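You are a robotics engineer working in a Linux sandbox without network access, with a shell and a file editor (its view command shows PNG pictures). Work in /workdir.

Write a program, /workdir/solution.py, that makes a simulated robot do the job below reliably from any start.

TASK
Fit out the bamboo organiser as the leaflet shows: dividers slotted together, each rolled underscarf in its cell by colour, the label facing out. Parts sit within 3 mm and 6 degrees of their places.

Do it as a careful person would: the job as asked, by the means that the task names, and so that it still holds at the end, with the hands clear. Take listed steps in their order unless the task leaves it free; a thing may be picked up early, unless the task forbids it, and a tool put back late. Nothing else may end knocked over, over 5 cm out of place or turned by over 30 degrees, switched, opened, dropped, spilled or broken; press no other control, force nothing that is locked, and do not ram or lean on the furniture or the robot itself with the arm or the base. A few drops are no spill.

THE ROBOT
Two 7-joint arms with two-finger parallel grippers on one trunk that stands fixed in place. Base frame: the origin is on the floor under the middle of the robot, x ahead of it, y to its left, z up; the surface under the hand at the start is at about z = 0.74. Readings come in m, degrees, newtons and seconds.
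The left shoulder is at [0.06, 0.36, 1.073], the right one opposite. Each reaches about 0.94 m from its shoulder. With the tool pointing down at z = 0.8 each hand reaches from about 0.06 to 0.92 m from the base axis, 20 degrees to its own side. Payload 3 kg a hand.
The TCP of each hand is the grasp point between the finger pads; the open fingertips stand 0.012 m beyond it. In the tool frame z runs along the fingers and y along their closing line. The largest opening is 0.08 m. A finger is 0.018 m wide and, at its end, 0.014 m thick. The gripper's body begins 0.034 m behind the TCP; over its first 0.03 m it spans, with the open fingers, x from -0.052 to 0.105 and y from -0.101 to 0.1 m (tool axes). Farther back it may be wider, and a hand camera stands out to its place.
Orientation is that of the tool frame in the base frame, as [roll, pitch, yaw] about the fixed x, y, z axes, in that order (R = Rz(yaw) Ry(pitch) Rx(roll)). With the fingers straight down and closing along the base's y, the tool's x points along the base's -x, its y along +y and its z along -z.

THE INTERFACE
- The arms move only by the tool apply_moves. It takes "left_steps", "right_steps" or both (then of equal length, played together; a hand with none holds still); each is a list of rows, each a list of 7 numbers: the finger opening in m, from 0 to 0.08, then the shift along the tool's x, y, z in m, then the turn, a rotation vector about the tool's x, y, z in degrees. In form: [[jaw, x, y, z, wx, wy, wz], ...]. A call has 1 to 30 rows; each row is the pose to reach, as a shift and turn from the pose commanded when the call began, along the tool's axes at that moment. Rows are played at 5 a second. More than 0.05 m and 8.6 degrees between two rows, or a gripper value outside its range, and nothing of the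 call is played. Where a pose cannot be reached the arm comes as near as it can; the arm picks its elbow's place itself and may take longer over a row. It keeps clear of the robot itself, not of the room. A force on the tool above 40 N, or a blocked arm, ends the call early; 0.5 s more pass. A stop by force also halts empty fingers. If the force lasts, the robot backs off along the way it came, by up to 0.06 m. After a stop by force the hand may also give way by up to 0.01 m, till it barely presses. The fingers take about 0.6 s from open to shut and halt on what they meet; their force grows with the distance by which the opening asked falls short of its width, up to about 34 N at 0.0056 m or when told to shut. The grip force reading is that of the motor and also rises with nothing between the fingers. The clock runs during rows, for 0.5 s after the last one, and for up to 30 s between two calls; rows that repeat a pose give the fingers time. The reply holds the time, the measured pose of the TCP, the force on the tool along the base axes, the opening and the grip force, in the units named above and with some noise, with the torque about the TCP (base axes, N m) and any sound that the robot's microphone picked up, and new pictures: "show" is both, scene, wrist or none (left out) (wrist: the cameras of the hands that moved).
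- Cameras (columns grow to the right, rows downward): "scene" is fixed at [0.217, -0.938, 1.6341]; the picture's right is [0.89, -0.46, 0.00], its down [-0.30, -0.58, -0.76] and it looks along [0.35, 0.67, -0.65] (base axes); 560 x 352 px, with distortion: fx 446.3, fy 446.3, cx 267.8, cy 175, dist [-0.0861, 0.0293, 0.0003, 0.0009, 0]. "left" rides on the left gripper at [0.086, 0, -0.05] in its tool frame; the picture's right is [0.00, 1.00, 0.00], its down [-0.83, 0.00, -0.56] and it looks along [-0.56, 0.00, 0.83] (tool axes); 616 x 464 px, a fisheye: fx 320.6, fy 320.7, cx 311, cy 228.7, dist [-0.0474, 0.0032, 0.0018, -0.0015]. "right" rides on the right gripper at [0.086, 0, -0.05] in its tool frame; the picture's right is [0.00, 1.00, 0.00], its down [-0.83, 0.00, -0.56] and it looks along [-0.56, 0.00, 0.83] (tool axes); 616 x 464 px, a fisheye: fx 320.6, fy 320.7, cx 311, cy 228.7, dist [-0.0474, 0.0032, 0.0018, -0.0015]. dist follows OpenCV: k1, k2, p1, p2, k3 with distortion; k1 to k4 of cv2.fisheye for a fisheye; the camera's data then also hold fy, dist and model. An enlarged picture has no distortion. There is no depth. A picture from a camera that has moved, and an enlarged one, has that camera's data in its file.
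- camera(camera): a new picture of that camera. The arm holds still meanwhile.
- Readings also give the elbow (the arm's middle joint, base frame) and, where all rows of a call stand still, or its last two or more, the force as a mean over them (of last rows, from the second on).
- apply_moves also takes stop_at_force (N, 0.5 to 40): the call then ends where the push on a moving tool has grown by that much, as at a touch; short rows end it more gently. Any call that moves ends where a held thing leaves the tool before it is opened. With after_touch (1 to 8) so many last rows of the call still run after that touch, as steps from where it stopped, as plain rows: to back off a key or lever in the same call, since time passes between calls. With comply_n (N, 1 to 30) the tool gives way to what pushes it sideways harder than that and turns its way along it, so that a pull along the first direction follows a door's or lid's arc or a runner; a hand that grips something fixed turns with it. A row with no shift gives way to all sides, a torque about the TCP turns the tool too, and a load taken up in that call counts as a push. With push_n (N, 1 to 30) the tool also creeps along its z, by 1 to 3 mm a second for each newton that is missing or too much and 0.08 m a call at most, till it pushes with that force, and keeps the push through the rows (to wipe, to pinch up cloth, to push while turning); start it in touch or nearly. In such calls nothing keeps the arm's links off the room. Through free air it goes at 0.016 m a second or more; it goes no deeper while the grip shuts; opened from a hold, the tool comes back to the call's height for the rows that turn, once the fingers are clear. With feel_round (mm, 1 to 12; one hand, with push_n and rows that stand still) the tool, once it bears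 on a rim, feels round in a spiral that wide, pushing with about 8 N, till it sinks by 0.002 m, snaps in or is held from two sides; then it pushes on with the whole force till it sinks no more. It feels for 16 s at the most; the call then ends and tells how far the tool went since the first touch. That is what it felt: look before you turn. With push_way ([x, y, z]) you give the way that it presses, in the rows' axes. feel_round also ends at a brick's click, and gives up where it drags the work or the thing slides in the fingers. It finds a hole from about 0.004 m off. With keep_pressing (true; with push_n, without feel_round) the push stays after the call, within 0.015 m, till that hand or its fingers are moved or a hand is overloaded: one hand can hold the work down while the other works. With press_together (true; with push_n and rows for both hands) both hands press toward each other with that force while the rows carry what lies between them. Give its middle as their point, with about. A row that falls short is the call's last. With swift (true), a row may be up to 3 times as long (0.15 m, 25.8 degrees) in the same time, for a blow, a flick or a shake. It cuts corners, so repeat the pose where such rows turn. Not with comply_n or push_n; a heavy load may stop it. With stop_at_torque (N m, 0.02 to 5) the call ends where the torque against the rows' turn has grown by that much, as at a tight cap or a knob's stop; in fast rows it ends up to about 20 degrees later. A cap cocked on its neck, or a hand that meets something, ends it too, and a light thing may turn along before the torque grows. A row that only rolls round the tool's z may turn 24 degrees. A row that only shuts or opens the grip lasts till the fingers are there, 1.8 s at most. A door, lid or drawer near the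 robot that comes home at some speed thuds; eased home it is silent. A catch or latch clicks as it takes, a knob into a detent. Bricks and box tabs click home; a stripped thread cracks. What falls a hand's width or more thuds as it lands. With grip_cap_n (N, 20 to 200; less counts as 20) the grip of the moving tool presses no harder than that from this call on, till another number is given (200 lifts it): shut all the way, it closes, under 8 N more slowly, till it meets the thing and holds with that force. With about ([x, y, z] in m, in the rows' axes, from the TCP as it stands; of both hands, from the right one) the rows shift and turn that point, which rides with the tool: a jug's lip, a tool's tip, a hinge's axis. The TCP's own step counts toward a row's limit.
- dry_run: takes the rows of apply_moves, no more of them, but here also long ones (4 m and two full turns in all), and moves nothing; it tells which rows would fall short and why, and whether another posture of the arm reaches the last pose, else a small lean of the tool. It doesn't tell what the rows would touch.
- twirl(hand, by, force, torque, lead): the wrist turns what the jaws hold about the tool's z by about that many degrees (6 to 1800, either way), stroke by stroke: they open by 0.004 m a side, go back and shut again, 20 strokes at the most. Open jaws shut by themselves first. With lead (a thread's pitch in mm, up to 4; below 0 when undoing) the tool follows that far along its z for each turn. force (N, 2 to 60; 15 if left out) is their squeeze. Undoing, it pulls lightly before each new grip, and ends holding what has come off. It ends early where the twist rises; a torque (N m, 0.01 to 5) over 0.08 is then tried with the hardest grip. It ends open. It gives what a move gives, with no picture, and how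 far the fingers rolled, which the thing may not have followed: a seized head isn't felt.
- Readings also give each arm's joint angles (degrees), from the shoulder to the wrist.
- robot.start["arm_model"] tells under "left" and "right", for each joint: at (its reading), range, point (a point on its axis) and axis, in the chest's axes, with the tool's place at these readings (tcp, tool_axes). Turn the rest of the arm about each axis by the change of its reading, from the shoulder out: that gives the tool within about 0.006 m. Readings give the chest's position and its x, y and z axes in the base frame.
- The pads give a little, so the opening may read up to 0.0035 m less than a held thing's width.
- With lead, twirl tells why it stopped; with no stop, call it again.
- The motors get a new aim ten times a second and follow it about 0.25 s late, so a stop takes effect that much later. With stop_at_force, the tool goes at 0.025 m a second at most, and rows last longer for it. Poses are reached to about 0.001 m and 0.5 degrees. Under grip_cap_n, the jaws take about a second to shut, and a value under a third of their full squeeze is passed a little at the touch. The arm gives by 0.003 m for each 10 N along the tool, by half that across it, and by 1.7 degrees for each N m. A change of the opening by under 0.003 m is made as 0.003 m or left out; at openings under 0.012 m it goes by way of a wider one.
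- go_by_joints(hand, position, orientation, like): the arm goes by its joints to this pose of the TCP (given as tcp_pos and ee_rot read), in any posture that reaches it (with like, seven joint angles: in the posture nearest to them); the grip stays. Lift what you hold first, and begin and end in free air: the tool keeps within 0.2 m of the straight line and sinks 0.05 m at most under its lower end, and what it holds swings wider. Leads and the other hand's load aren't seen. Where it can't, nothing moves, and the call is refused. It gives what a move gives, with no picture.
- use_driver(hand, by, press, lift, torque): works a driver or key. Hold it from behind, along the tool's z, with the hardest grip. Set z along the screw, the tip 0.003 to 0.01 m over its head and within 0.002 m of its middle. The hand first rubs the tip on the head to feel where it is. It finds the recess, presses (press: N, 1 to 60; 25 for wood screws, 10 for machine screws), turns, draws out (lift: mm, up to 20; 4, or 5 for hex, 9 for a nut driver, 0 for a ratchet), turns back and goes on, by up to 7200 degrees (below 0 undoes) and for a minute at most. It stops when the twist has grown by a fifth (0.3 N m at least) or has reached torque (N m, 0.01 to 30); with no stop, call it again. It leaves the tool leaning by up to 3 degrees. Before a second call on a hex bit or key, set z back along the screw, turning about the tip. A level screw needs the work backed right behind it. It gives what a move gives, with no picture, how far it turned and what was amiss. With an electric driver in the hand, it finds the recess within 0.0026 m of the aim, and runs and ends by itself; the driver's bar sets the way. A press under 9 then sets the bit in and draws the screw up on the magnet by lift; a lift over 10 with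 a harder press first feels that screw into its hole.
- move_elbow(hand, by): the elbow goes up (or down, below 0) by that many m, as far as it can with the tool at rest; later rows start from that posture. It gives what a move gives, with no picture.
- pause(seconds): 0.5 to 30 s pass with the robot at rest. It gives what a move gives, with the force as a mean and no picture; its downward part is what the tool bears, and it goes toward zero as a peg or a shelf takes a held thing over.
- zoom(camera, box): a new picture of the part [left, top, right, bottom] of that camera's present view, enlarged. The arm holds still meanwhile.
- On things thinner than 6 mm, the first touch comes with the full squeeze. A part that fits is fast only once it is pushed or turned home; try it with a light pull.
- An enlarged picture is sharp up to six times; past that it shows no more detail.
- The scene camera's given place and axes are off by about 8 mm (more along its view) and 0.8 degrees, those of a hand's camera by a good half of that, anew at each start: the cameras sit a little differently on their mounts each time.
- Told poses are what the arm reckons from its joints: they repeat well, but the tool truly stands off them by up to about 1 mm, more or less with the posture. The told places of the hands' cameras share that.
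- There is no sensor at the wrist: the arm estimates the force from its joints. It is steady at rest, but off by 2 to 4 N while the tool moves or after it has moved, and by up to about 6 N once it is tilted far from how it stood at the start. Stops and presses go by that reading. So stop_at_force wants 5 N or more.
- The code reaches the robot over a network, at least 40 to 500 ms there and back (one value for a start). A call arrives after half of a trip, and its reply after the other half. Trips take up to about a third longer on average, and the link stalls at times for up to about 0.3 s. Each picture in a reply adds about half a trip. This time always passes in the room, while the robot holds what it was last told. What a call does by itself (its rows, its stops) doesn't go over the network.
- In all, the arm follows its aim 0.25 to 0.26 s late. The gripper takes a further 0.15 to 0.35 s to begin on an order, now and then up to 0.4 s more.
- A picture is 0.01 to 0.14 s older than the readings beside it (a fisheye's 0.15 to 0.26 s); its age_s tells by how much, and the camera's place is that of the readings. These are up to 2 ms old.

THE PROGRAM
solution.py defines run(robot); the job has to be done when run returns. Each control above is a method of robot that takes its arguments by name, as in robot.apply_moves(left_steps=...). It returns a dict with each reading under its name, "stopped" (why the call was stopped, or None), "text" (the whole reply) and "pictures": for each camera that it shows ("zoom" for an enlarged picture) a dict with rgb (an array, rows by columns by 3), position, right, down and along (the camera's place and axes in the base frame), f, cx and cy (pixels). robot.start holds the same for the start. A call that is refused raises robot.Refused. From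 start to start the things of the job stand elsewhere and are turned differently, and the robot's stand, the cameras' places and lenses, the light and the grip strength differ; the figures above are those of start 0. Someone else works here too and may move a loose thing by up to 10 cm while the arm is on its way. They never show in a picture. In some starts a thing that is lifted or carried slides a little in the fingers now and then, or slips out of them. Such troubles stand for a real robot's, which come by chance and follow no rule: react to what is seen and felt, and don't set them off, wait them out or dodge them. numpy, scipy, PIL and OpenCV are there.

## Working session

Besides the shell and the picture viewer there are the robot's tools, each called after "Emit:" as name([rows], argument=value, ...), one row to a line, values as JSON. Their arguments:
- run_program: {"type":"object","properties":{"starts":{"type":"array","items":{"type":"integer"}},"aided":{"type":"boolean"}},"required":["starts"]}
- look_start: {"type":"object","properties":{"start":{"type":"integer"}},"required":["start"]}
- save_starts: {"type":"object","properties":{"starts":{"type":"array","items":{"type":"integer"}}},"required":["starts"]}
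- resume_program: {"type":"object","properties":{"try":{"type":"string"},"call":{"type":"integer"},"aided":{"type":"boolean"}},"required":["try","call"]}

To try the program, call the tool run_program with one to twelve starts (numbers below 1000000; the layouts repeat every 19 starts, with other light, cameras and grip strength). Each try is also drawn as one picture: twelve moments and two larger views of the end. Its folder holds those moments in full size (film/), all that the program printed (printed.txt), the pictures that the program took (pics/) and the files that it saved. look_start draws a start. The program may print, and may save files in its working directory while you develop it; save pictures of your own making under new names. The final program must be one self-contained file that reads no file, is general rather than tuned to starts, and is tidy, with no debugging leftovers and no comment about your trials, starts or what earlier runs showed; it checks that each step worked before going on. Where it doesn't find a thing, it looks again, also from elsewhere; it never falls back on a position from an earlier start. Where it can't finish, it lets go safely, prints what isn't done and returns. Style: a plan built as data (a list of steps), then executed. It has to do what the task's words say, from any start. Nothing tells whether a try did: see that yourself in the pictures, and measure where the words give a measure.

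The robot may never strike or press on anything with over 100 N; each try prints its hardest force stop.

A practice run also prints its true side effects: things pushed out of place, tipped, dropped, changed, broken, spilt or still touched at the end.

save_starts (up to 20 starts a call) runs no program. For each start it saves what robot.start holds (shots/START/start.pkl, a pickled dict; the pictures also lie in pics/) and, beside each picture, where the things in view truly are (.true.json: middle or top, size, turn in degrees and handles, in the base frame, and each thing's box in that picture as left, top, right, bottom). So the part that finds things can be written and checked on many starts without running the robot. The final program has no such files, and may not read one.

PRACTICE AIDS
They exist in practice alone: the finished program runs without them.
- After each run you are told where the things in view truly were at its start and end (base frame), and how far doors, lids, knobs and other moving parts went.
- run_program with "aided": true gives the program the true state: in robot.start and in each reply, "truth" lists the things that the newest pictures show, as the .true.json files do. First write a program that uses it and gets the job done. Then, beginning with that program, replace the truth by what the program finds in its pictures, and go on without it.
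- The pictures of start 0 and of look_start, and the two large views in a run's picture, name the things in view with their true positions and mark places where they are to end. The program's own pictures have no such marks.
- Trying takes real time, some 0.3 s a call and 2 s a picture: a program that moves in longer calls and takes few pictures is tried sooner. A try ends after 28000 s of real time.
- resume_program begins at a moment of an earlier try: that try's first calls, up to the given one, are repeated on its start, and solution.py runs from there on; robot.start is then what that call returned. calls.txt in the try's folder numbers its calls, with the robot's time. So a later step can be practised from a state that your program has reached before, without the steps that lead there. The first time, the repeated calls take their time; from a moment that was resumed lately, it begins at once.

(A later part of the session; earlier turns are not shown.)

View /tmp/m.png

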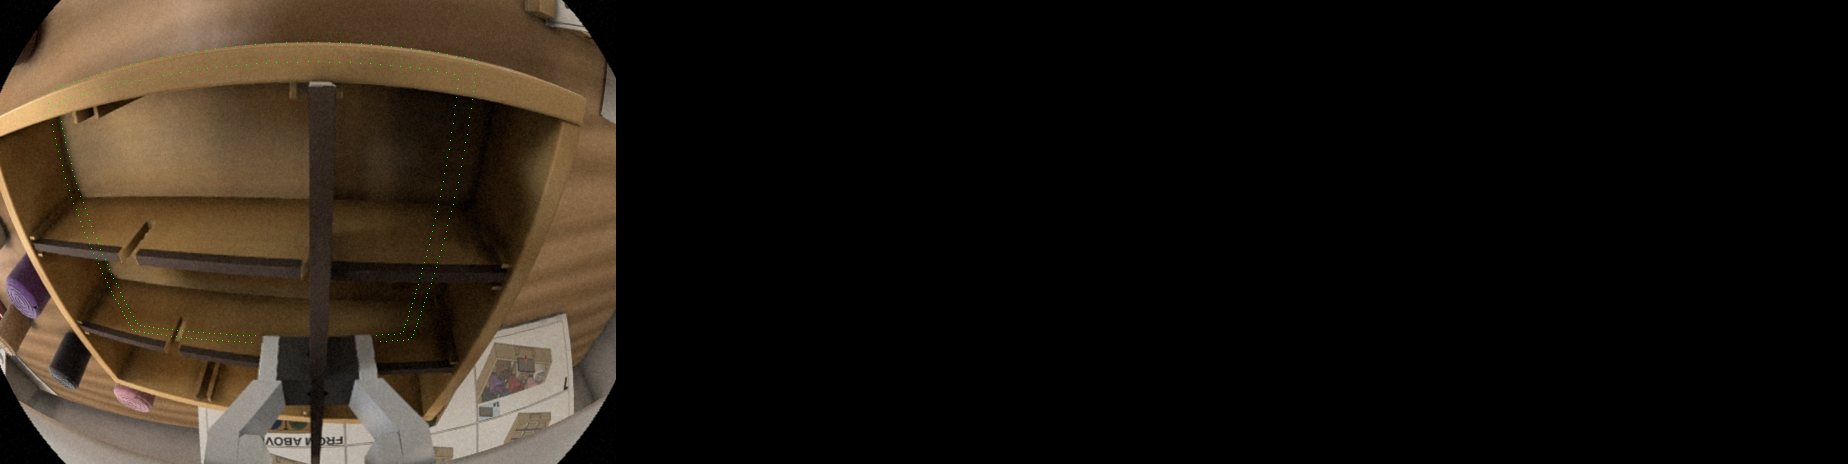

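```bash
cd /workdir; wc -l src/*; cat src/a_head.py src/b_geom.py src/c_arm.py
```

```text
   21 src/a_head.py
   99 src/b_geom.py
  174 src/c_arm.py
  292 src/d_vis.py
   97 src/e_things.py
  167 src/f_table.py
   97 src/g_move.py
  227 src/h_job.py
 1174 total
"""Fit out the bamboo organiser: four dividers, nine rolled underscarves and the label.

Lengths are in mm and angles in degrees. Poses are 4x4 matrices in the base frame. A hand's
frame lies at its TCP with x away from its camera, y along the closing line and z to the wrist.
"""
from dataclasses import dataclass, field
from itertools import product

import cv2
import numpy as np
from numpy.linalg import inv, norm
from scipy.fft import fft2, ifft2
from scipy.ndimage import gaussian_filter1d, maximum_filter
from scipy.optimize import linear_sum_assignment
from scipy.spatial.transform import Rotation


class Setback(Exception):
    """A step did not work out; the text says what was seen or felt."""


# ---------------------------------------------------------------- geometry

UP = np.array([0.0, 0.0, 1.0])


def frame(x=0.0, y=0.0, z=0.0, yaw=0.0, pitch=0.0, roll=0.0):
    """A pose, or a stack of them where arrays are given. Positive pitch lifts the x axis."""
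    x, y, z, yaw, pitch, roll = np.broadcast_arrays(x, y, z, yaw, pitch, roll)
    angles = np.stack([yaw, -pitch, roll], -1).reshape(-1, 3)
    pose = np.tile(np.eye(4), x.shape + (1, 1))
    pose[..., :3, :3] = Rotation.from_euler("ZYX", angles, degrees=True).as_matrix().reshape(x.shape + (3, 3))
    pose[..., :3, 3] = np.stack([x, y, z], -1)
    return pose


def frames(*choices):
    """The stack of poses for all combinations of the choices for x, y, z, yaw, pitch and roll."""
    return frame(*np.array(list(product(*map(np.atleast_1d, choices))), float).T)


def numbers(pose):
    """The inverse of frame."""
    angles = Rotation.from_matrix(pose[..., :3, :3]).as_euler("ZYX", degrees=True) * [1, -1, 1]
    return np.concatenate([pose[..., :3, 3], angles], -1)


def transform(pose, points):
    return np.asarray(points, float) @ np.swapaxes(pose[..., :3, :3], -1, -2) + (
        pose[:3, 3] if pose.ndim == 2 else pose[:, None, :3, 3])


def unit(vectors):
    return vectors / np.maximum(norm(vectors, axis=-1, keepdims=True), 1e-12)


def wrap(angle, period=360.0):
    return (angle + period / 2) % period - period / 2


def angle_between(a, b):
    return np.degrees(np.arccos(np.clip((unit(a) * unit(b)).sum(-1), -1, 1)))


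def face_normals(directions):
    i, j = np.triu_indices(directions.shape[-2], 1)
    return unit(np.cross(directions[..., i, :], directions[..., j, :]) + [0, 0, 1e-9])


@dataclass
class Solid:
    """Convex pieces, each spanned from its centre by half-lengths along shared directions."""
    centres: np.ndarray
    halves: np.ndarray
    directions: np.ndarray = field(default_factory=lambda: np.eye(3))

    @staticmethod
    def blocks(*spans):
        spans = np.array(spans, float).reshape(-1, 3, 2)
        return Solid(spans.mean(2), np.ptp(spans, axis=2) / 2)

    @staticmethod
    def cylinder(radius, height):
        turn = np.radians(np.arange(0, 180, 30))
        directions = np.vstack([np.c_[np.cos(turn), np.sin(turn), np.zeros(6)], [0, 0, 1]])
        return Solid(np.zeros((1, 3)), np.array([[radius * np.tan(np.pi / 12)] * 6 + [height / 2]]), directions)

    def at(self, pose):
        return Solid(transform(pose, self.centres), self.halves, self.directions @ pose[:3, :3].T)

    def gaps(self, poses, others, enough=40.0):
        """For this solid carried to each pose, its least gap to the others (by separating axes)."""
        result = np.full(len(poses), enough)
        centres = transform(poses, self.centres)
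        directions = self.directions @ np.swapaxes(poses[:, :3, :3], 1, 2)
        radii = norm(self.halves, axis=1) * (1 if len(self.directions) == 3 else 1.6)
        for other in others:
            spread = other.halves @ abs(other.directions)
            outside = np.maximum(abs(centres[:, :, None] - other.centres) - spread, 0)
            near = (norm(outside, axis=-1) - radii[:, None]).min((1, 2)) < result
            if not near.any():
                continue
            theirs = np.broadcast_to(other.directions, (near.sum(),) + other.directions.shape)
            axes = np.swapaxes(face_normals(np.concatenate([directions[near], theirs], 1)), 1, 2)
            apart = abs((centres[near] @ axes)[:, :, None] - (other.centres @ axes)[:, None])
            apart -= (self.halves @ abs(directions[near] @ axes))[:, :, None]
            apart -= (other.halves @ abs(theirs @ axes))[:, None]
            result[near] = np.minimum(result[near], apart.max(-1).min((1, 2)))
        return result

    def hides(self, points, eye, grown=0.0):
        """Which of the points this solid hides from the eye."""
        axes = face_normals(self.directions).T
        half = self.halves @ abs(self.directions @ axes) + grown
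        start = (points[:, None] - self.centres) @ axes
        way = ((eye - points) @ axes)[:, None] + 1e-9
        ends = (-half - start) / way, (half - start) / way
        return (np.minimum(*ends).max(-1).clip(0) < np.maximum(*ends).min(-1).clip(None, 1)).any(1)


# ---------------------------------------------------------------- the arms

TOOL_TO_HAND = np.diag([-1.0, 1.0, -1.0])
CAMERA_IN_HAND = np.array([-86.0, 0.0, 50.0])
FINGERTIP = 12.0


def hand_solid(jaw, with_camera=True):
    fingers = [(-wide, wide, side * jaw / 2, side * (jaw / 2 + thick), low, high) for side in (-1, 1)
               for wide, thick, low, high in ((9, 14, -12, 6), (10, 20, 6, 15), (11, 27, 15, 34))]
    rest = [(25, 52, -20, 20, 36, 75), (-105, -25, -18, 18, 36, 92), (-30, 30, -90, 90, 110, 160), (-56, 56, -56, 56, 110, 300)]
    return Solid.blocks(*fingers, (-27, 27, -102, 102, 34, 110), *(rest if with_camera else []))


class Link:
    """The robot's controls, keeping the newest readings."""

    def __init__(self, robot):
        self.robot, self.readings = robot, robot.start

    def call(self, control, **arguments):
        try:
            reply = getattr(self.robot, control)(**arguments)
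        except self.robot.Refused as refusal:
            raise Setback(f"{control} was refused: {refusal}") from refusal
        if "left_tcp_pos" in reply:
            self.readings = reply
        return reply


class Arm:
    def __init__(self, link, side):
        self.link, self.side = link, side
        self.jaw = 80.0
        self.held = None
        self.mount, self.tint = np.zeros(6), np.zeros(3)
        self.elbow_limit = 400.0
        start = link.robot.start
        model, axes = start["arm_model"][side], np.array(start["chest axes"])
        chest = np.array(start["chest position"])
        self.joints_then, self.limits = np.array(model["at"]), np.array(model["range"])
        self.pivots = (np.array(model["point"]) @ axes + chest) * 1000
        self.axes = unit(np.array(model["axis"]) @ axes)
        self.tcp_then = (np.array(model["tcp"]) @ axes + chest) * 1000
        self.hand_then = (np.array(model["tool_axes"]) @ axes).T @ TOOL_TO_HAND
        self.sense = np.sign(self.axes[0, 2])
        self.rest = frame(440, self.pivots[0, 1], 1180)

    def reading(self, name):
        return np.array(self.link.readings[f"{self.side}_{name}"])

    @property
    def pose(self):
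        pose = frame(*self.reading("tcp_pos") * 1000)
        pose[:3, :3] = Rotation.from_euler("xyz", self.reading("ee_rot"), degrees=True).as_matrix() @ TOOL_TO_HAND
        return pose

    @property
    def width(self):
        return float(self.reading("width")) * 1000

    def bearing(self, points):
        return np.degrees(np.arctan2(points[..., 1] - self.pivots[0, 1], points[..., 0] - self.pivots[0, 0]))

    def numbers(self, poses):
        """As numbers(), with the yaw that lies within the travel of the last joint."""
        values = numbers(poses)
        middle = self.bearing(values) - self.sense * self.limits[6].mean()
        values[..., 3] = middle + wrap(values[..., 3] - middle)
        return values

    def forward(self, joints):
        turn, shift = np.tile(np.eye(3), (len(joints), 1, 1)), np.zeros((len(joints), 3))
        pivots, axes = [], []
        for pivot, axis, angle in zip(self.pivots, self.axes, np.radians(joints - self.joints_then).T):
            pivots.append(turn @ pivot + shift)
            axes.append(turn @ axis)
            turn = turn @ Rotation.from_rotvec(angle[:, None] * axis).as_matrix()
            shift = pivots[-1] - turn @ pivot
        return turn @ self.tcp_then + shift, turn @ self.hand_then, np.stack(pivots, 1), np.stack(axes, 1)

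    def solve(self, poses, joints, free, rounds):
        """Joints for the poses by least motion of the free ones, and the room that they have left."""
        joints = joints.copy()
        for _ in range(rounds):
            tcp, hand, pivots, axes = self.forward(joints)
            twist = Rotation.from_matrix(poses[:, :3, :3] @ np.swapaxes(hand, 1, 2)).as_rotvec()
            error = np.c_[poses[:, :3, 3] - tcp, 300 * twist]
            slopes = np.concatenate([np.cross(axes, tcp[:, None] - pivots), 300 * axes], 2)[:, free]
            step = (slopes @ np.linalg.solve(np.swapaxes(slopes, 1, 2) @ slopes + 30 * np.eye(6), error[..., None]))[..., 0]
            joints[:, free] += np.degrees(step / np.maximum(1, abs(step).max(1, keepdims=True) / 0.35))
        room = np.minimum(joints - self.limits[:, 0], self.limits[:, 1] - joints)
        room[:, 3] = np.minimum(room[:, 3] + 5, joints[:, 3] - 30)
        fine = (norm(error, axis=1) < 3) & (pivots[:, 3, 1] < self.elbow_limit)
        return joints, np.where(fine, room.min(1), -1.0)

    def posture(self, poses):
        """The joints that reach each pose with the elbow up, and their room in degrees."""
        values = self.numbers(poses)
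        joints = np.tile([0.0, 25, 0, 115, 0, 40, 0], (len(poses), 1))
        joints[:, 0] = self.sense * self.bearing(values)
        joints[:, 6] = joints[:, 0] - self.sense * values[:, 3]
        return self.solve(poses, joints, [0, 1, 3, 4, 5, 6], 14)

    def rows_in_hand(self, path):
        """How many poses of the path the arm follows before its drifting elbow has to be set up again."""
        joints = self.reading("joint angles")[None]
        for count, pose in enumerate(path):
            joints, room = self.solve(pose[None], joints, list(range(7)), 4)
            if room[0] < 3 or abs(joints[0, 2]) > 35:
                return count
        return len(path)

    def set_elbow_up(self):
        self.link.call("go_by_joints", hand=self.side, position=self.reading("tcp_pos").tolist(),
                       orientation=self.reading("ee_rot").tolist(), like=self.posture(self.pose[None])[0][0].tolist())

    def path(self, stops, stride, turn):
        """Poses from the present one through the stops, at most a stride and a turn apart."""
        values = self.numbers(np.array([self.pose, *stops]))
        legs = []
        for a, b in zip(values, values[1:]):
            count = max(norm((b - a)[:3]) / stride, abs(b - a)[3:].sum() / turn, 1)
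            legs.append(np.linspace(a, b, int(np.ceil(count)) + 1)[1:])
        return frame(*np.vstack(legs).T)

    def play(self, path, guard=None):
        """One call of rows. True if the guard force ended it."""
        steps = inv(self.pose) @ path
        turns = Rotation.from_matrix(steps[:, :3, :3]).as_rotvec(degrees=True) @ TOOL_TO_HAND
        rows = np.c_[np.full(len(path), self.jaw / 1000), steps[:, :3, 3] @ TOOL_TO_HAND / 1000, turns]
        stopped = self.link.call("apply_moves", **{f"{self.side}_steps": rows.tolist()},
                                 **({"stop_at_force": guard} if guard else {}))["stopped"]
        self.check_hold()
        if stopped and not (guard and "force" in stopped):
            raise Setback(stopped)
        if not stopped and norm(self.pose[:3, 3] - path[-1, :3, 3]) > 8:
            raise Setback(f"the {self.side} hand fell short of its aim")
        return bool(stopped)

    def check_hold(self):
        if self.held and self.width < self.held.width / 2:
            lost, self.held = self.held, None
            lost.part.pose, lost.part.sure = self.pose @ lost.pose, False
            raise Setback(f"the {lost.part.name} is no longer between the fingers")

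    def move(self, *stops, stride=20.0, turn=5.0, guard=None):
        """Go straight through the stops. True if the guard force ended the move."""
        path = self.path(stops, stride, turn)
        return any(self.play(path[first:first + 30], guard) for first in range(0, len(path), 30))

    def sweep(self, *stops):
        """A long move through free air, which keeps the elbow from swinging out."""
        path = self.path(stops, *((25.0, 6.0) if self.held else (42.0, 7.8)))
        while len(path):
            count = self.rows_in_hand(path[:30])
            if count < len(path[:30]) and abs(self.reading("joint angles")[2]) > 6:
                self.set_elbow_up()
                count = self.rows_in_hand(path[:30])
            if not count:
                raise Setback(f"the {self.side} arm has no room to go on")
            self.play(path[:count])
            path = path[count:]

    def stay(self, jaw=None, **options):
        self.jaw = self.jaw if jaw is None else jaw
        reply = self.link.call("apply_moves", **{f"{self.side}_steps": [[self.jaw / 1000, 0, 0, 0, 0, 0, 0]]}, **options)
        self.check_hold()
        return reply

    def look(self):
        return View(self.stay(show="wrist")["pictures"][self.side], self)
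```

```bash
cd /workdir; cat src/d_vis.py src/e_things.py
```

```text
# ---------------------------------------------------------------- seeing

class Outline:
    """Sample points on a shape's edges, each with its direction and the normals of the two faces there.

    A crease shows when either face is turned to the eye, any other edge only as a contour.
    """

    def __init__(self, edges, spacing=4.0):
        self.edges, rows = edges, []
        for a, b, first, second, crease in edges:
            a, b = np.array(a, float), np.array(b, float)
            count = max(1, round(norm(b - a) / spacing)) if norm(b - a) > 4.5 or spacing > 3 else 3
            for share in (np.arange(count) + 0.5) / count:
                rows.append([a + share * (b - a), unit(b - a), first, second, [crease] * 3])
        rows = np.array(rows, float)
        self.points, self.ways, self.normals, self.crease = rows[:, 0], rows[:, 1], rows[:, 2:4], rows[:, 4, 0] > 0

    def shown(self, eye):
        facing = (self.normals * unit(eye - self.points)[:, None]).sum(-1) > 0
        return np.where(self.crease, facing.any(1), facing[:, 0] != facing[:, 1])


def block_edges(spans, crease=False):
    edges, axes = [], np.eye(3)
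    for k, i, j in product(range(3), (0, 1), (0, 1)):
        u, v = (k + 1) % 3, (k + 2) % 3
        corner = axes[u] * spans[2 * u + i] + axes[v] * spans[2 * v + j]
        edges.append((corner + axes[k] * spans[2 * k], corner + axes[k] * spans[2 * k + 1],
                      axes[u] * (2 * i - 1), axes[v] * (2 * j - 1), crease))
    return edges


def drawn_edges(corners, normal):
    return [(a, b, normal, normal, True) for a, b in zip(corners, corners[1:])]


def moved_edges(edges, pose):
    return [(*transform(pose, [a, b]), pose[:3, :3] @ first, pose[:3, :3] @ second, crease)
            for a, b, first, second, crease in edges]


def rectangle_edges(half_x, half_y, z):
    return drawn_edges([(i * half_x, j * half_y, z) for i, j in ((1, 1), (-1, 1), (-1, -1), (1, -1), (1, 1))], UP)


def ring(radius, z, sides=40):
    turn = np.linspace(0, 2 * np.pi, sides + 1)
    return np.c_[radius * np.cos(turn), radius * np.sin(turn), np.full(sides + 1, z)]


def cylinder_edges(radius, height, bevel):
    """The sides and both shoulders of a cylinder with bevelled ends."""
    corners, shoulder = ring(1, 0), UP * (height / 2 - bevel)
    facets, edges = unit(corners[1:] + corners[:-1]), []
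    for a, b, out, following in zip(corners * radius, corners[1:] * radius, facets, np.roll(facets, -1, 0)):
        edges += [(a + shoulder, b + shoulder, out, unit(out + UP), True), (a - shoulder, b - shoulder, out, unit(out - UP), False),
                  (b - shoulder, b + shoulder, out, following, False)]
    return edges


class View:
    """A hand camera's picture with the pose that it was taken from."""

    def __init__(self, picture, arm):
        self.arm, self.hand = arm, arm.pose
        u, _, v = np.linalg.svd(np.array([picture["right"], picture["down"], picture["along"]]).T)
        self.told = frame(*transform(self.hand, CAMERA_IN_HAND))
        self.told[:3, :3] = u @ v
        self.focal = np.array([picture["f"], picture.get("fy", picture["f"])])
        self.centre = np.array([picture["cx"], picture["cy"]])
        self.lens = np.r_[np.asarray(picture["dist"])[::-1], 1.0]
        self.log = np.log(cv2.GaussianBlur(picture["rgb"].astype(np.float32), (0, 0), 0.7) + 8)
        self.width = arm.width
        self.masked = None

    @property
    def camera(self):
        return self.told @ frame(*self.arm.mount)

    def pixels(self, points):
        """Where points given in the camera's frame appear."""
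        across = np.maximum(norm(points[..., :2], axis=-1), 1e-9)
        angle = np.minimum(np.arctan2(across, points[..., 2]), 1.3)
        return points[..., :2] * (angle * np.polyval(self.lens, angle ** 2) / across)[..., None] * self.focal + self.centre

    def project(self, points):
        return self.pixels(transform(inv(self.camera), points))

    def rays(self, pixels):
        flat = (pixels - self.centre) / self.focal
        angle = radius = norm(flat, axis=-1, keepdims=True).clip(1e-9, 1.15)
        for _ in range(6):
            angle = radius / np.polyval(self.lens, angle ** 2)
        return np.concatenate([unit(flat) * np.sin(angle), np.cos(angle)], -1) @ self.camera[:3, :3].T

    def clear(self, pixels):
        """Which pixels lie within the lens's circle and beside the hand itself."""
        if self.masked is None or not np.array_equal(self.masked[0], self.arm.mount):
            rows, columns = self.log.shape[:2]
            grid = np.mgrid[1.5:columns:4, 1.5:rows:4].T
            eye = self.camera[:3, 3]
            hand = hand_solid(self.width, with_camera=False).at(self.hand)
            free = ~hand.hides(eye + 200 * self.rays(grid.reshape(-1, 2)), eye, 1.0).reshape(grid.shape[:2])
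            free &= norm(grid - self.centre, axis=-1) < 300
            free = cv2.erode(free.astype(np.uint8), np.ones((3, 3)), borderValue=0)
            self.masked = self.arm.mount.copy(), free > 0
        free = self.masked[1]
        return free[(pixels[..., 1] // 4).astype(int).clip(0, free.shape[0] - 1),
                    (pixels[..., 0] // 4).astype(int).clip(0, free.shape[1] - 1)]

    def sees(self, points, solids=()):
        seen = self.clear(self.project(points))
        near = ~seen & (norm(points - self.hand[:3, 3], axis=1) < 45)
        if near.any():
            seen[near] = ~hand_solid(self.width, False).at(self.hand).hides(points[near], self.camera[:3, 3], -0.6)
        for solid in solids:
            if seen.any():
                seen[seen] = ~solid.hides(points[seen], self.camera[:3, 3], 0.7)
        return seen

    def sample(self, pixels):
        """The picture's logarithm at these pixels."""
        flat = pixels.reshape(-1, 2).astype(np.float32)
        rows = np.pad(flat, ((0, -len(flat) % 1024 + 1024), (0, 0))).reshape(-1, 1024, 2)
        values = cv2.remap(self.log, rows, None, cv2.INTER_LINEAR, borderMode=cv2.BORDER_REPLICATE)
        return values.reshape(-1, 3)[:len(flat)].reshape(pixels.shape[:-1] + (3,))

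    def profiles(self, pixels, normals, reach):
        """The strength of edges that lie across each normal, at every half pixel out to the reach."""
        offsets = np.arange(-2 * reach, 2 * reach + 1)[:, None, None] / 2
        along = np.arange(-2.0, 3.0)[:, None] * (normals[:, ::-1] * [-1, 1])[:, None, None]
        strips = np.exp(self.sample(pixels[:, None, None] + offsets * normals[:, None, None] + along)).mean(2)
        return 2 * norm(gaussian_filter1d(strips, 1.0, axis=1, order=1) / gaussian_filter1d(strips, 10.0, axis=1), axis=2)


def saturate(strength):
    return strength / (strength + 0.07)


@dataclass
class Fit:
    shift: np.ndarray
    support: float
    count: int
    error: np.ndarray


def fit(views, outline, relative, spread, solids=(), search=True):
    """Find the shift for which the outline lies on the edges in the pictures.

    relative(shift, view) is the outline's pose in the view's camera frame, and spread is how far
    each number of the shift may be expected to be off. Support is the share of the edges found.
    """
    spread = np.asarray(spread, float)
    free = np.flatnonzero(spread)
    shift = np.zeros(len(spread))

    def measure(reach=None):
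        parts = []
        for view in views:
            pose = relative(shift, view)
            chosen = outline.shown(inv(pose)[:3, 3])
            chosen[chosen] = view.sees(transform(view.camera @ pose, outline.points[chosen]), solids)
            points = outline.points[chosen]
            pixels = view.pixels(transform(pose, points))
            ways = unit(view.pixels(transform(pose, points + 0.2 * outline.ways[chosen])) - pixels)
            normals = ways[:, ::-1] * [-1, 1]
            slopes = [((view.pixels(transform(relative(shift + 0.01 * nudge, view), points)) - pixels) * normals).sum(1)
                      for nudge in np.diag(spread)[free]]
            parts.append((view, pixels, normals, 100 * np.transpose(slopes)))
        slopes = np.vstack([part[3] for part in parts])
        if len(slopes) < 6:
            return slopes, None
        reach = reach or int(np.clip(2.5 * np.percentile(norm(slopes, axis=1), 97), 4, 45))
        return slopes, np.vstack([view.profiles(pixels, normals, reach) for view, pixels, normals, _ in parts])

    for width in (1.0, 0.25) if search else ():
        slopes, profiles = measure(None if width == 1 else 8)
        if profiles is not None:
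            shift[free] += best_shift(saturate(profiles), slopes * width) * width * spread[free]
    for _ in range(3):
        slopes, profiles = measure(4)
        if profiles is None:
            return Fit(shift, 0.0, 0, spread)
        offsets, strengths = nearest_peaks(profiles)
        step, prior = np.zeros(len(free)), shift[free] / spread[free]
        for scale in (1.0, 0.6, 0.4, 0.4):
            weights = saturate(strengths) ** 2 / (1 + ((offsets - slopes @ step) / scale) ** 2) ** 2
            information = slopes.T @ (weights[:, None] * slopes) + np.eye(len(free))
            step = np.linalg.solve(information, slopes.T @ (weights * offsets) - prior)
        shift[free] += step * spread[free]
    found = (abs(offsets - slopes @ step) < 0.9) * np.clip(strengths / 0.06 - 0.3, 0, 1)
    error = spread.copy()
    error[free] *= np.sqrt(np.diag(inv(information)))
    return Fit(shift, float(found.mean()), len(found), error)


def best_shift(profiles, slopes):
    """Search ever more narrowly for the shift that puts the most edge strength under the samples."""
    random = np.random.default_rng(0)
    keep = random.permutation(len(slopes))[:400]
    profiles, slopes = profiles[keep], slopes[keep]
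    middle, size = profiles.shape[1] // 2, slopes.shape[1]
    weights = norm(slopes, axis=1) / norm(slopes, axis=1).sum()
    typical = weights @ norm(slopes, axis=1)
    trials = np.vstack([np.zeros(size), 1.2 * random.standard_normal((2500, size))])
    for width in (0.3, 0.15, 0.08, 0.04, 0.02):
        smooth = gaussian_filter1d(profiles, max(0.5, width * typical), axis=1)
        smooth -= gaussian_filter1d(profiles, 6 + 2 * width * typical, axis=1)
        smooth[:, [0, -1]] = 0
        columns = np.rint(middle + 2 * trials @ slopes.T).astype(int).clip(0, 2 * middle)
        scores = smooth[np.arange(len(slopes)), columns] @ weights * (1 - 0.01 * (trials ** 2).sum(1))
        best = trials[np.argsort(-scores)[:40]]
        trials = np.vstack([best, np.repeat(best, 30, 0) + 0.7 * width * random.standard_normal((1200, size))])
    return best[0]


def nearest_peaks(profiles):
    """For each profile, the offset in pixels and the strength of the edge that lies nearest its middle."""
    offsets = (np.arange(profiles.shape[1]) - profiles.shape[1] // 2)[1:-1] / 2
    left, here, right = profiles[:, :-2], profiles[:, 1:-1], profiles[:, 2:]
    peaks = here * ((here > left) & (here >= right))
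    rows, best = np.arange(len(here)), np.argmax(saturate(peaks) * np.exp(-offsets ** 2 / 5), 1)
    fine = (left - right)[rows, best] / np.minimum((left + right - 2 * here)[rows, best], -1e-9)
    return offsets[best] + fine.clip(-1, 1) / 4, peaks[rows, best]


def locate(views, outline, pose, spread, solids=(), search=True, about=None):
    """Fit an outline's pose near a guess. The spread is for x, y, z, yaw, pitch and roll of the frame
    given as about; by default that has the base's axes and lies at the guess."""
    about = frame(*pose[:3, 3]) if about is None else about
    rest = inv(about) @ pose
    result = fit(views, outline, lambda shift, view: inv(view.camera) @ about @ frame(*shift) @ rest, spread, solids, search)
    return about @ frame(*result.shift) @ rest, result


def colour_at(view, points, solids=()):
    """The typical colour at these points as logarithms, or None where most of them are hidden."""
    seen = view.sees(points, solids)
    return np.median(view.sample(view.project(points[seen])), 0) - view.arm.tint if seen.mean() > 0.5 else None


def colour_distance(a, b):
    """How unlike two colours are; brightness counts for less than hue."""
    brighter = (a - b).mean(-1, keepdims=True)
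    return norm(a - b - 0.86 * brighter, axis=-1)


class Level:
    """The pictures laid onto a level plane, where the edges that lie at its height agree."""

    STEP = 2.0

    def __init__(self, views, height, area):
        self.height, self.corner = height, np.array([area[0], area[2]], float)
        grid = np.moveaxis(np.mgrid[area[0]:area[1]:self.STEP, area[2]:area[3]:self.STEP], 0, -1)
        self.points = np.dstack([grid, np.full(grid.shape[:2], height)])
        edges, weight, colour = 0, 0, 0
        for view in views:
            pixels = view.project(self.points)
            picture = view.sample(pixels)
            steep = unit(view.camera[:3, 3] - self.points)[..., 2]
            seen = view.clear(pixels) * np.clip(4 * steep - 1.4, 0, 1)
            slope = cv2.Sobel(picture, cv2.CV_32F, 0, 1) + 1j * cv2.Sobel(picture, cv2.CV_32F, 1, 0)
            doubled = (slope ** 2).sum(-1) / 16
            edges = edges + seen * np.exp(1j * np.angle(doubled)) * saturate(np.sqrt(abs(doubled))) ** 2
            weight, colour = weight + seen, colour + seen[..., None] * picture
        self.edges, self.seen = edges / (weight + 0.5), weight > 0.1
        self.colour = colour / np.maximum(weight, 1e-6)[..., None]

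    def find(self, outline, yaws, count=1, apart=30.0):
        """The best places for an outline's level edges at this height, as (score, x, y, yaw)."""
        top = abs(outline.points[:, 2] - outline.points[:, 2].max()) < 3
        top &= abs(outline.ways[:, 2]) < 0.1
        border = int(norm(outline.points[top, :2], axis=1).max() / self.STEP)
        shape = [cv2.getOptimalDFTSize(n + border) for n in self.edges.shape]
        smooth = gaussian_filter1d(gaussian_filter1d(self.edges, 0.7, axis=0), 0.7, axis=1)
        spectrum = fft2(smooth.astype(np.complex64), shape)
        scores = []
        for yaw in yaws:
            turn = frame(yaw=yaw)
            cells = np.rint(transform(turn, outline.points[top])[:, :2] / self.STEP).astype(int)
            ways = transform(turn, outline.ways[top])
            stencil = np.zeros(shape, np.complex64)
            np.add.at(stencil, tuple((cells % shape).T), -(ways[:, 0] + 1j * ways[:, 1]) ** 2 / top.sum())
            scores.append(ifft2(spectrum * np.conj(fft2(stencil))).real[:self.edges.shape[0], :self.edges.shape[1]])
        best, turn = np.max(scores, 0), np.argmax(scores, 0)
        peaks = np.argwhere((best == maximum_filter(best, int(2 * apart / self.STEP) + 1)) & (best > 0.02))
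        return sorted(((float(best[i, j]), *self.points[i, j, :2], yaws[turn[i, j]]) for i, j in peaks), reverse=True)[:count]


# ---------------------------------------------------------------- the things

TABLE = 740.0
RIM = 50.0


@dataclass
class Grip:
    """The hand's pose in a part's frame, the width between the pads, and how awkward it is."""
    pose: np.ndarray
    width: float
    cost: float


@dataclass
class Kind:
    """A shape with the turns that leave it unchanged, its grips, and its play once it is in its place."""
    solid: Solid
    outline: Outline
    turns: np.ndarray = None
    grips: list = None
    play: tuple = None

    def underside(self, pose):
        solid = self.solid.at(pose)
        return (solid.centres[:, 2] - solid.halves @ abs(solid.directions[:, 2])).min()


@dataclass(eq=False)
class Thing:
    name: str
    kind: Kind
    pose: np.ndarray = None
    sure: bool = False
    home: "Thing" = None

    @property
    def solid(self):
        return self.kind.solid.at(self.pose)


@dataclass
class Hold:
    """A part with its pose in the hand's frame."""
    part: Thing
    pose: np.ndarray
    width: float


def divider_kind(length, strips):
    """A divider has a dark strip along its top, in pieces between its slots."""
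    half = length / 2
    edges = [edge for edge in block_edges((-half, half, -2, 2, -15, 18)) if edge[0][0] == edge[1][0] and edge[0][2] < 0]
    edges += [edge for edge in block_edges((5 - half, half - 5, -2, 2, -20, 18)) if edge[0][0] != edge[1][0] and edge[0][2] < 0]
    for start, end in strips:
        edges += block_edges((start, end, -2, 2, 18, 20))
    grips = [Grip(frame(78 - half + aside, 0, 15, 0, pitch), 4, abs(pitch) / 5 + aside / 10)
             for aside in (0, 55) for pitch in (0, -10, -20, 10)]
    return Kind(Solid.blocks((-half, half, -2, 2, -20, 20)), Outline(edges, 3.0), frames(0, 0, 0, (0, 180), 0, 0),
                grips, (0.4, 0.7, 2.5, 0.4, 1.5, 0))


LONG = divider_kind(187, [(-93.2, -36.3), (-27.7, 27.7), (36.3, 93.2)])
SHORT = divider_kind(160, [(-79.7, 79.7)])
LABEL = Kind(Solid.blocks((-30, 30, -0.75, 0.75, -23, 23)), Outline(block_edges((-30, 30, -0.75, 0.75, -23, 23), True), 2.0),
             frames(0, 0, 0, 0, 0, 0), [Grip(frame(yaw=yaw) @ frame(29.5, 0, 24), 1.5, 0) for yaw in (0, 180)],
             (0.7, 1, 3, 1, 2, 2))
ROLL = Kind(Solid.cylinder(22.5, 68), Outline(cylinder_edges(23.1, 68, 5.1)), frames(0, 0, 0, range(0, 360, 10), 0, 0),
            [Grip(frame(0, 0, 27, 0, pitch), 45, abs(pitch) / 10) for pitch in (0, -15, -30, 10, 20, 30)], (3, 3, 0, 0, 0, 0))
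BOX = Kind(Solid.blocks((-102, 102, -88.5, 88.5, 0, 8), (-102, 102, -88.5, -80.5, 0, 50), (-102, 102, 80.5, 88.5, 0, 50),
                        (-102, -94, -88.5, 88.5, 0, 50), (94, 102, -88.5, 88.5, 0, 50), (-35, 35, -94, -88, 9, 36)),
           Outline(rectangle_edges(102, 88.5, 50) + rectangle_edges(94, 80.5, 50)))

RACK_SLOTS = {"first long divider": (LONG, frame(0, 76, 25)), "second long divider": (LONG, frame(0, 38, 25)),
              "first short divider": (SHORT, frame(0, 0, 25)), "second short divider": (SHORT, frame(0, -38, 25)),
              "label": (LABEL, frame(0, -76, 28))}
RACK = Kind(Solid.blocks((-25, 25, -92, 92, 0, 5), (-25, 25, -92, -78, 0, 17), (-25, 25, 79, 92, 0, 17),
                         *((-25, 25, y + 3, y + 35, 0, 17) for y in (-76, -38, 0, 38))),
            Outline(rectangle_edges(25, 92, 17)))

SHEET_LEAN = frame(pitch=-26.8)
SHEET = Kind(Solid(transform(SHEET_LEAN, [[0, 0, 150]]) + [90, 0, 0], np.array([[100.0, 216, 155]]),
                   np.array([[1, 0, 0], [0, 1, 0], SHEET_LEAN[:3, 2]])),
             Outline(moved_edges(drawn_edges([(0, 210, 297), (0, 210, 0), (0, -210, 0), (0, -210, 297)], [-1, 0, 0]),
                                 SHEET_LEAN), 6.0))

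COLOURS = {"white": (0.49, 0.61, 0.56), "tan": (0.40, 0.39, 0.18), "brown": (-0.21, -0.33, -0.48),
           "pink": (0.42, 0.30, 0.31), "red": (0.18, -0.38, -0.36), "purple": (-0.13, -0.22, 0.13),
           "green": (-0.32, 0.04, -0.24), "blue": (-0.36, -0.07, 0.23), "black": (-0.47, -0.34, -0.34)}
ROLL_RIM = Outline(drawn_edges(ring(22, 0), UP))
ROLL_END = np.array([(x, y, 33.0) for x, y in product(range(-15, 16, 3), repeat=2) if x * x + y * y < 260])


def line(length):
    return Outline(drawn_edges([(0, -length / 2, 0), (0, length / 2, 0)], UP))
```

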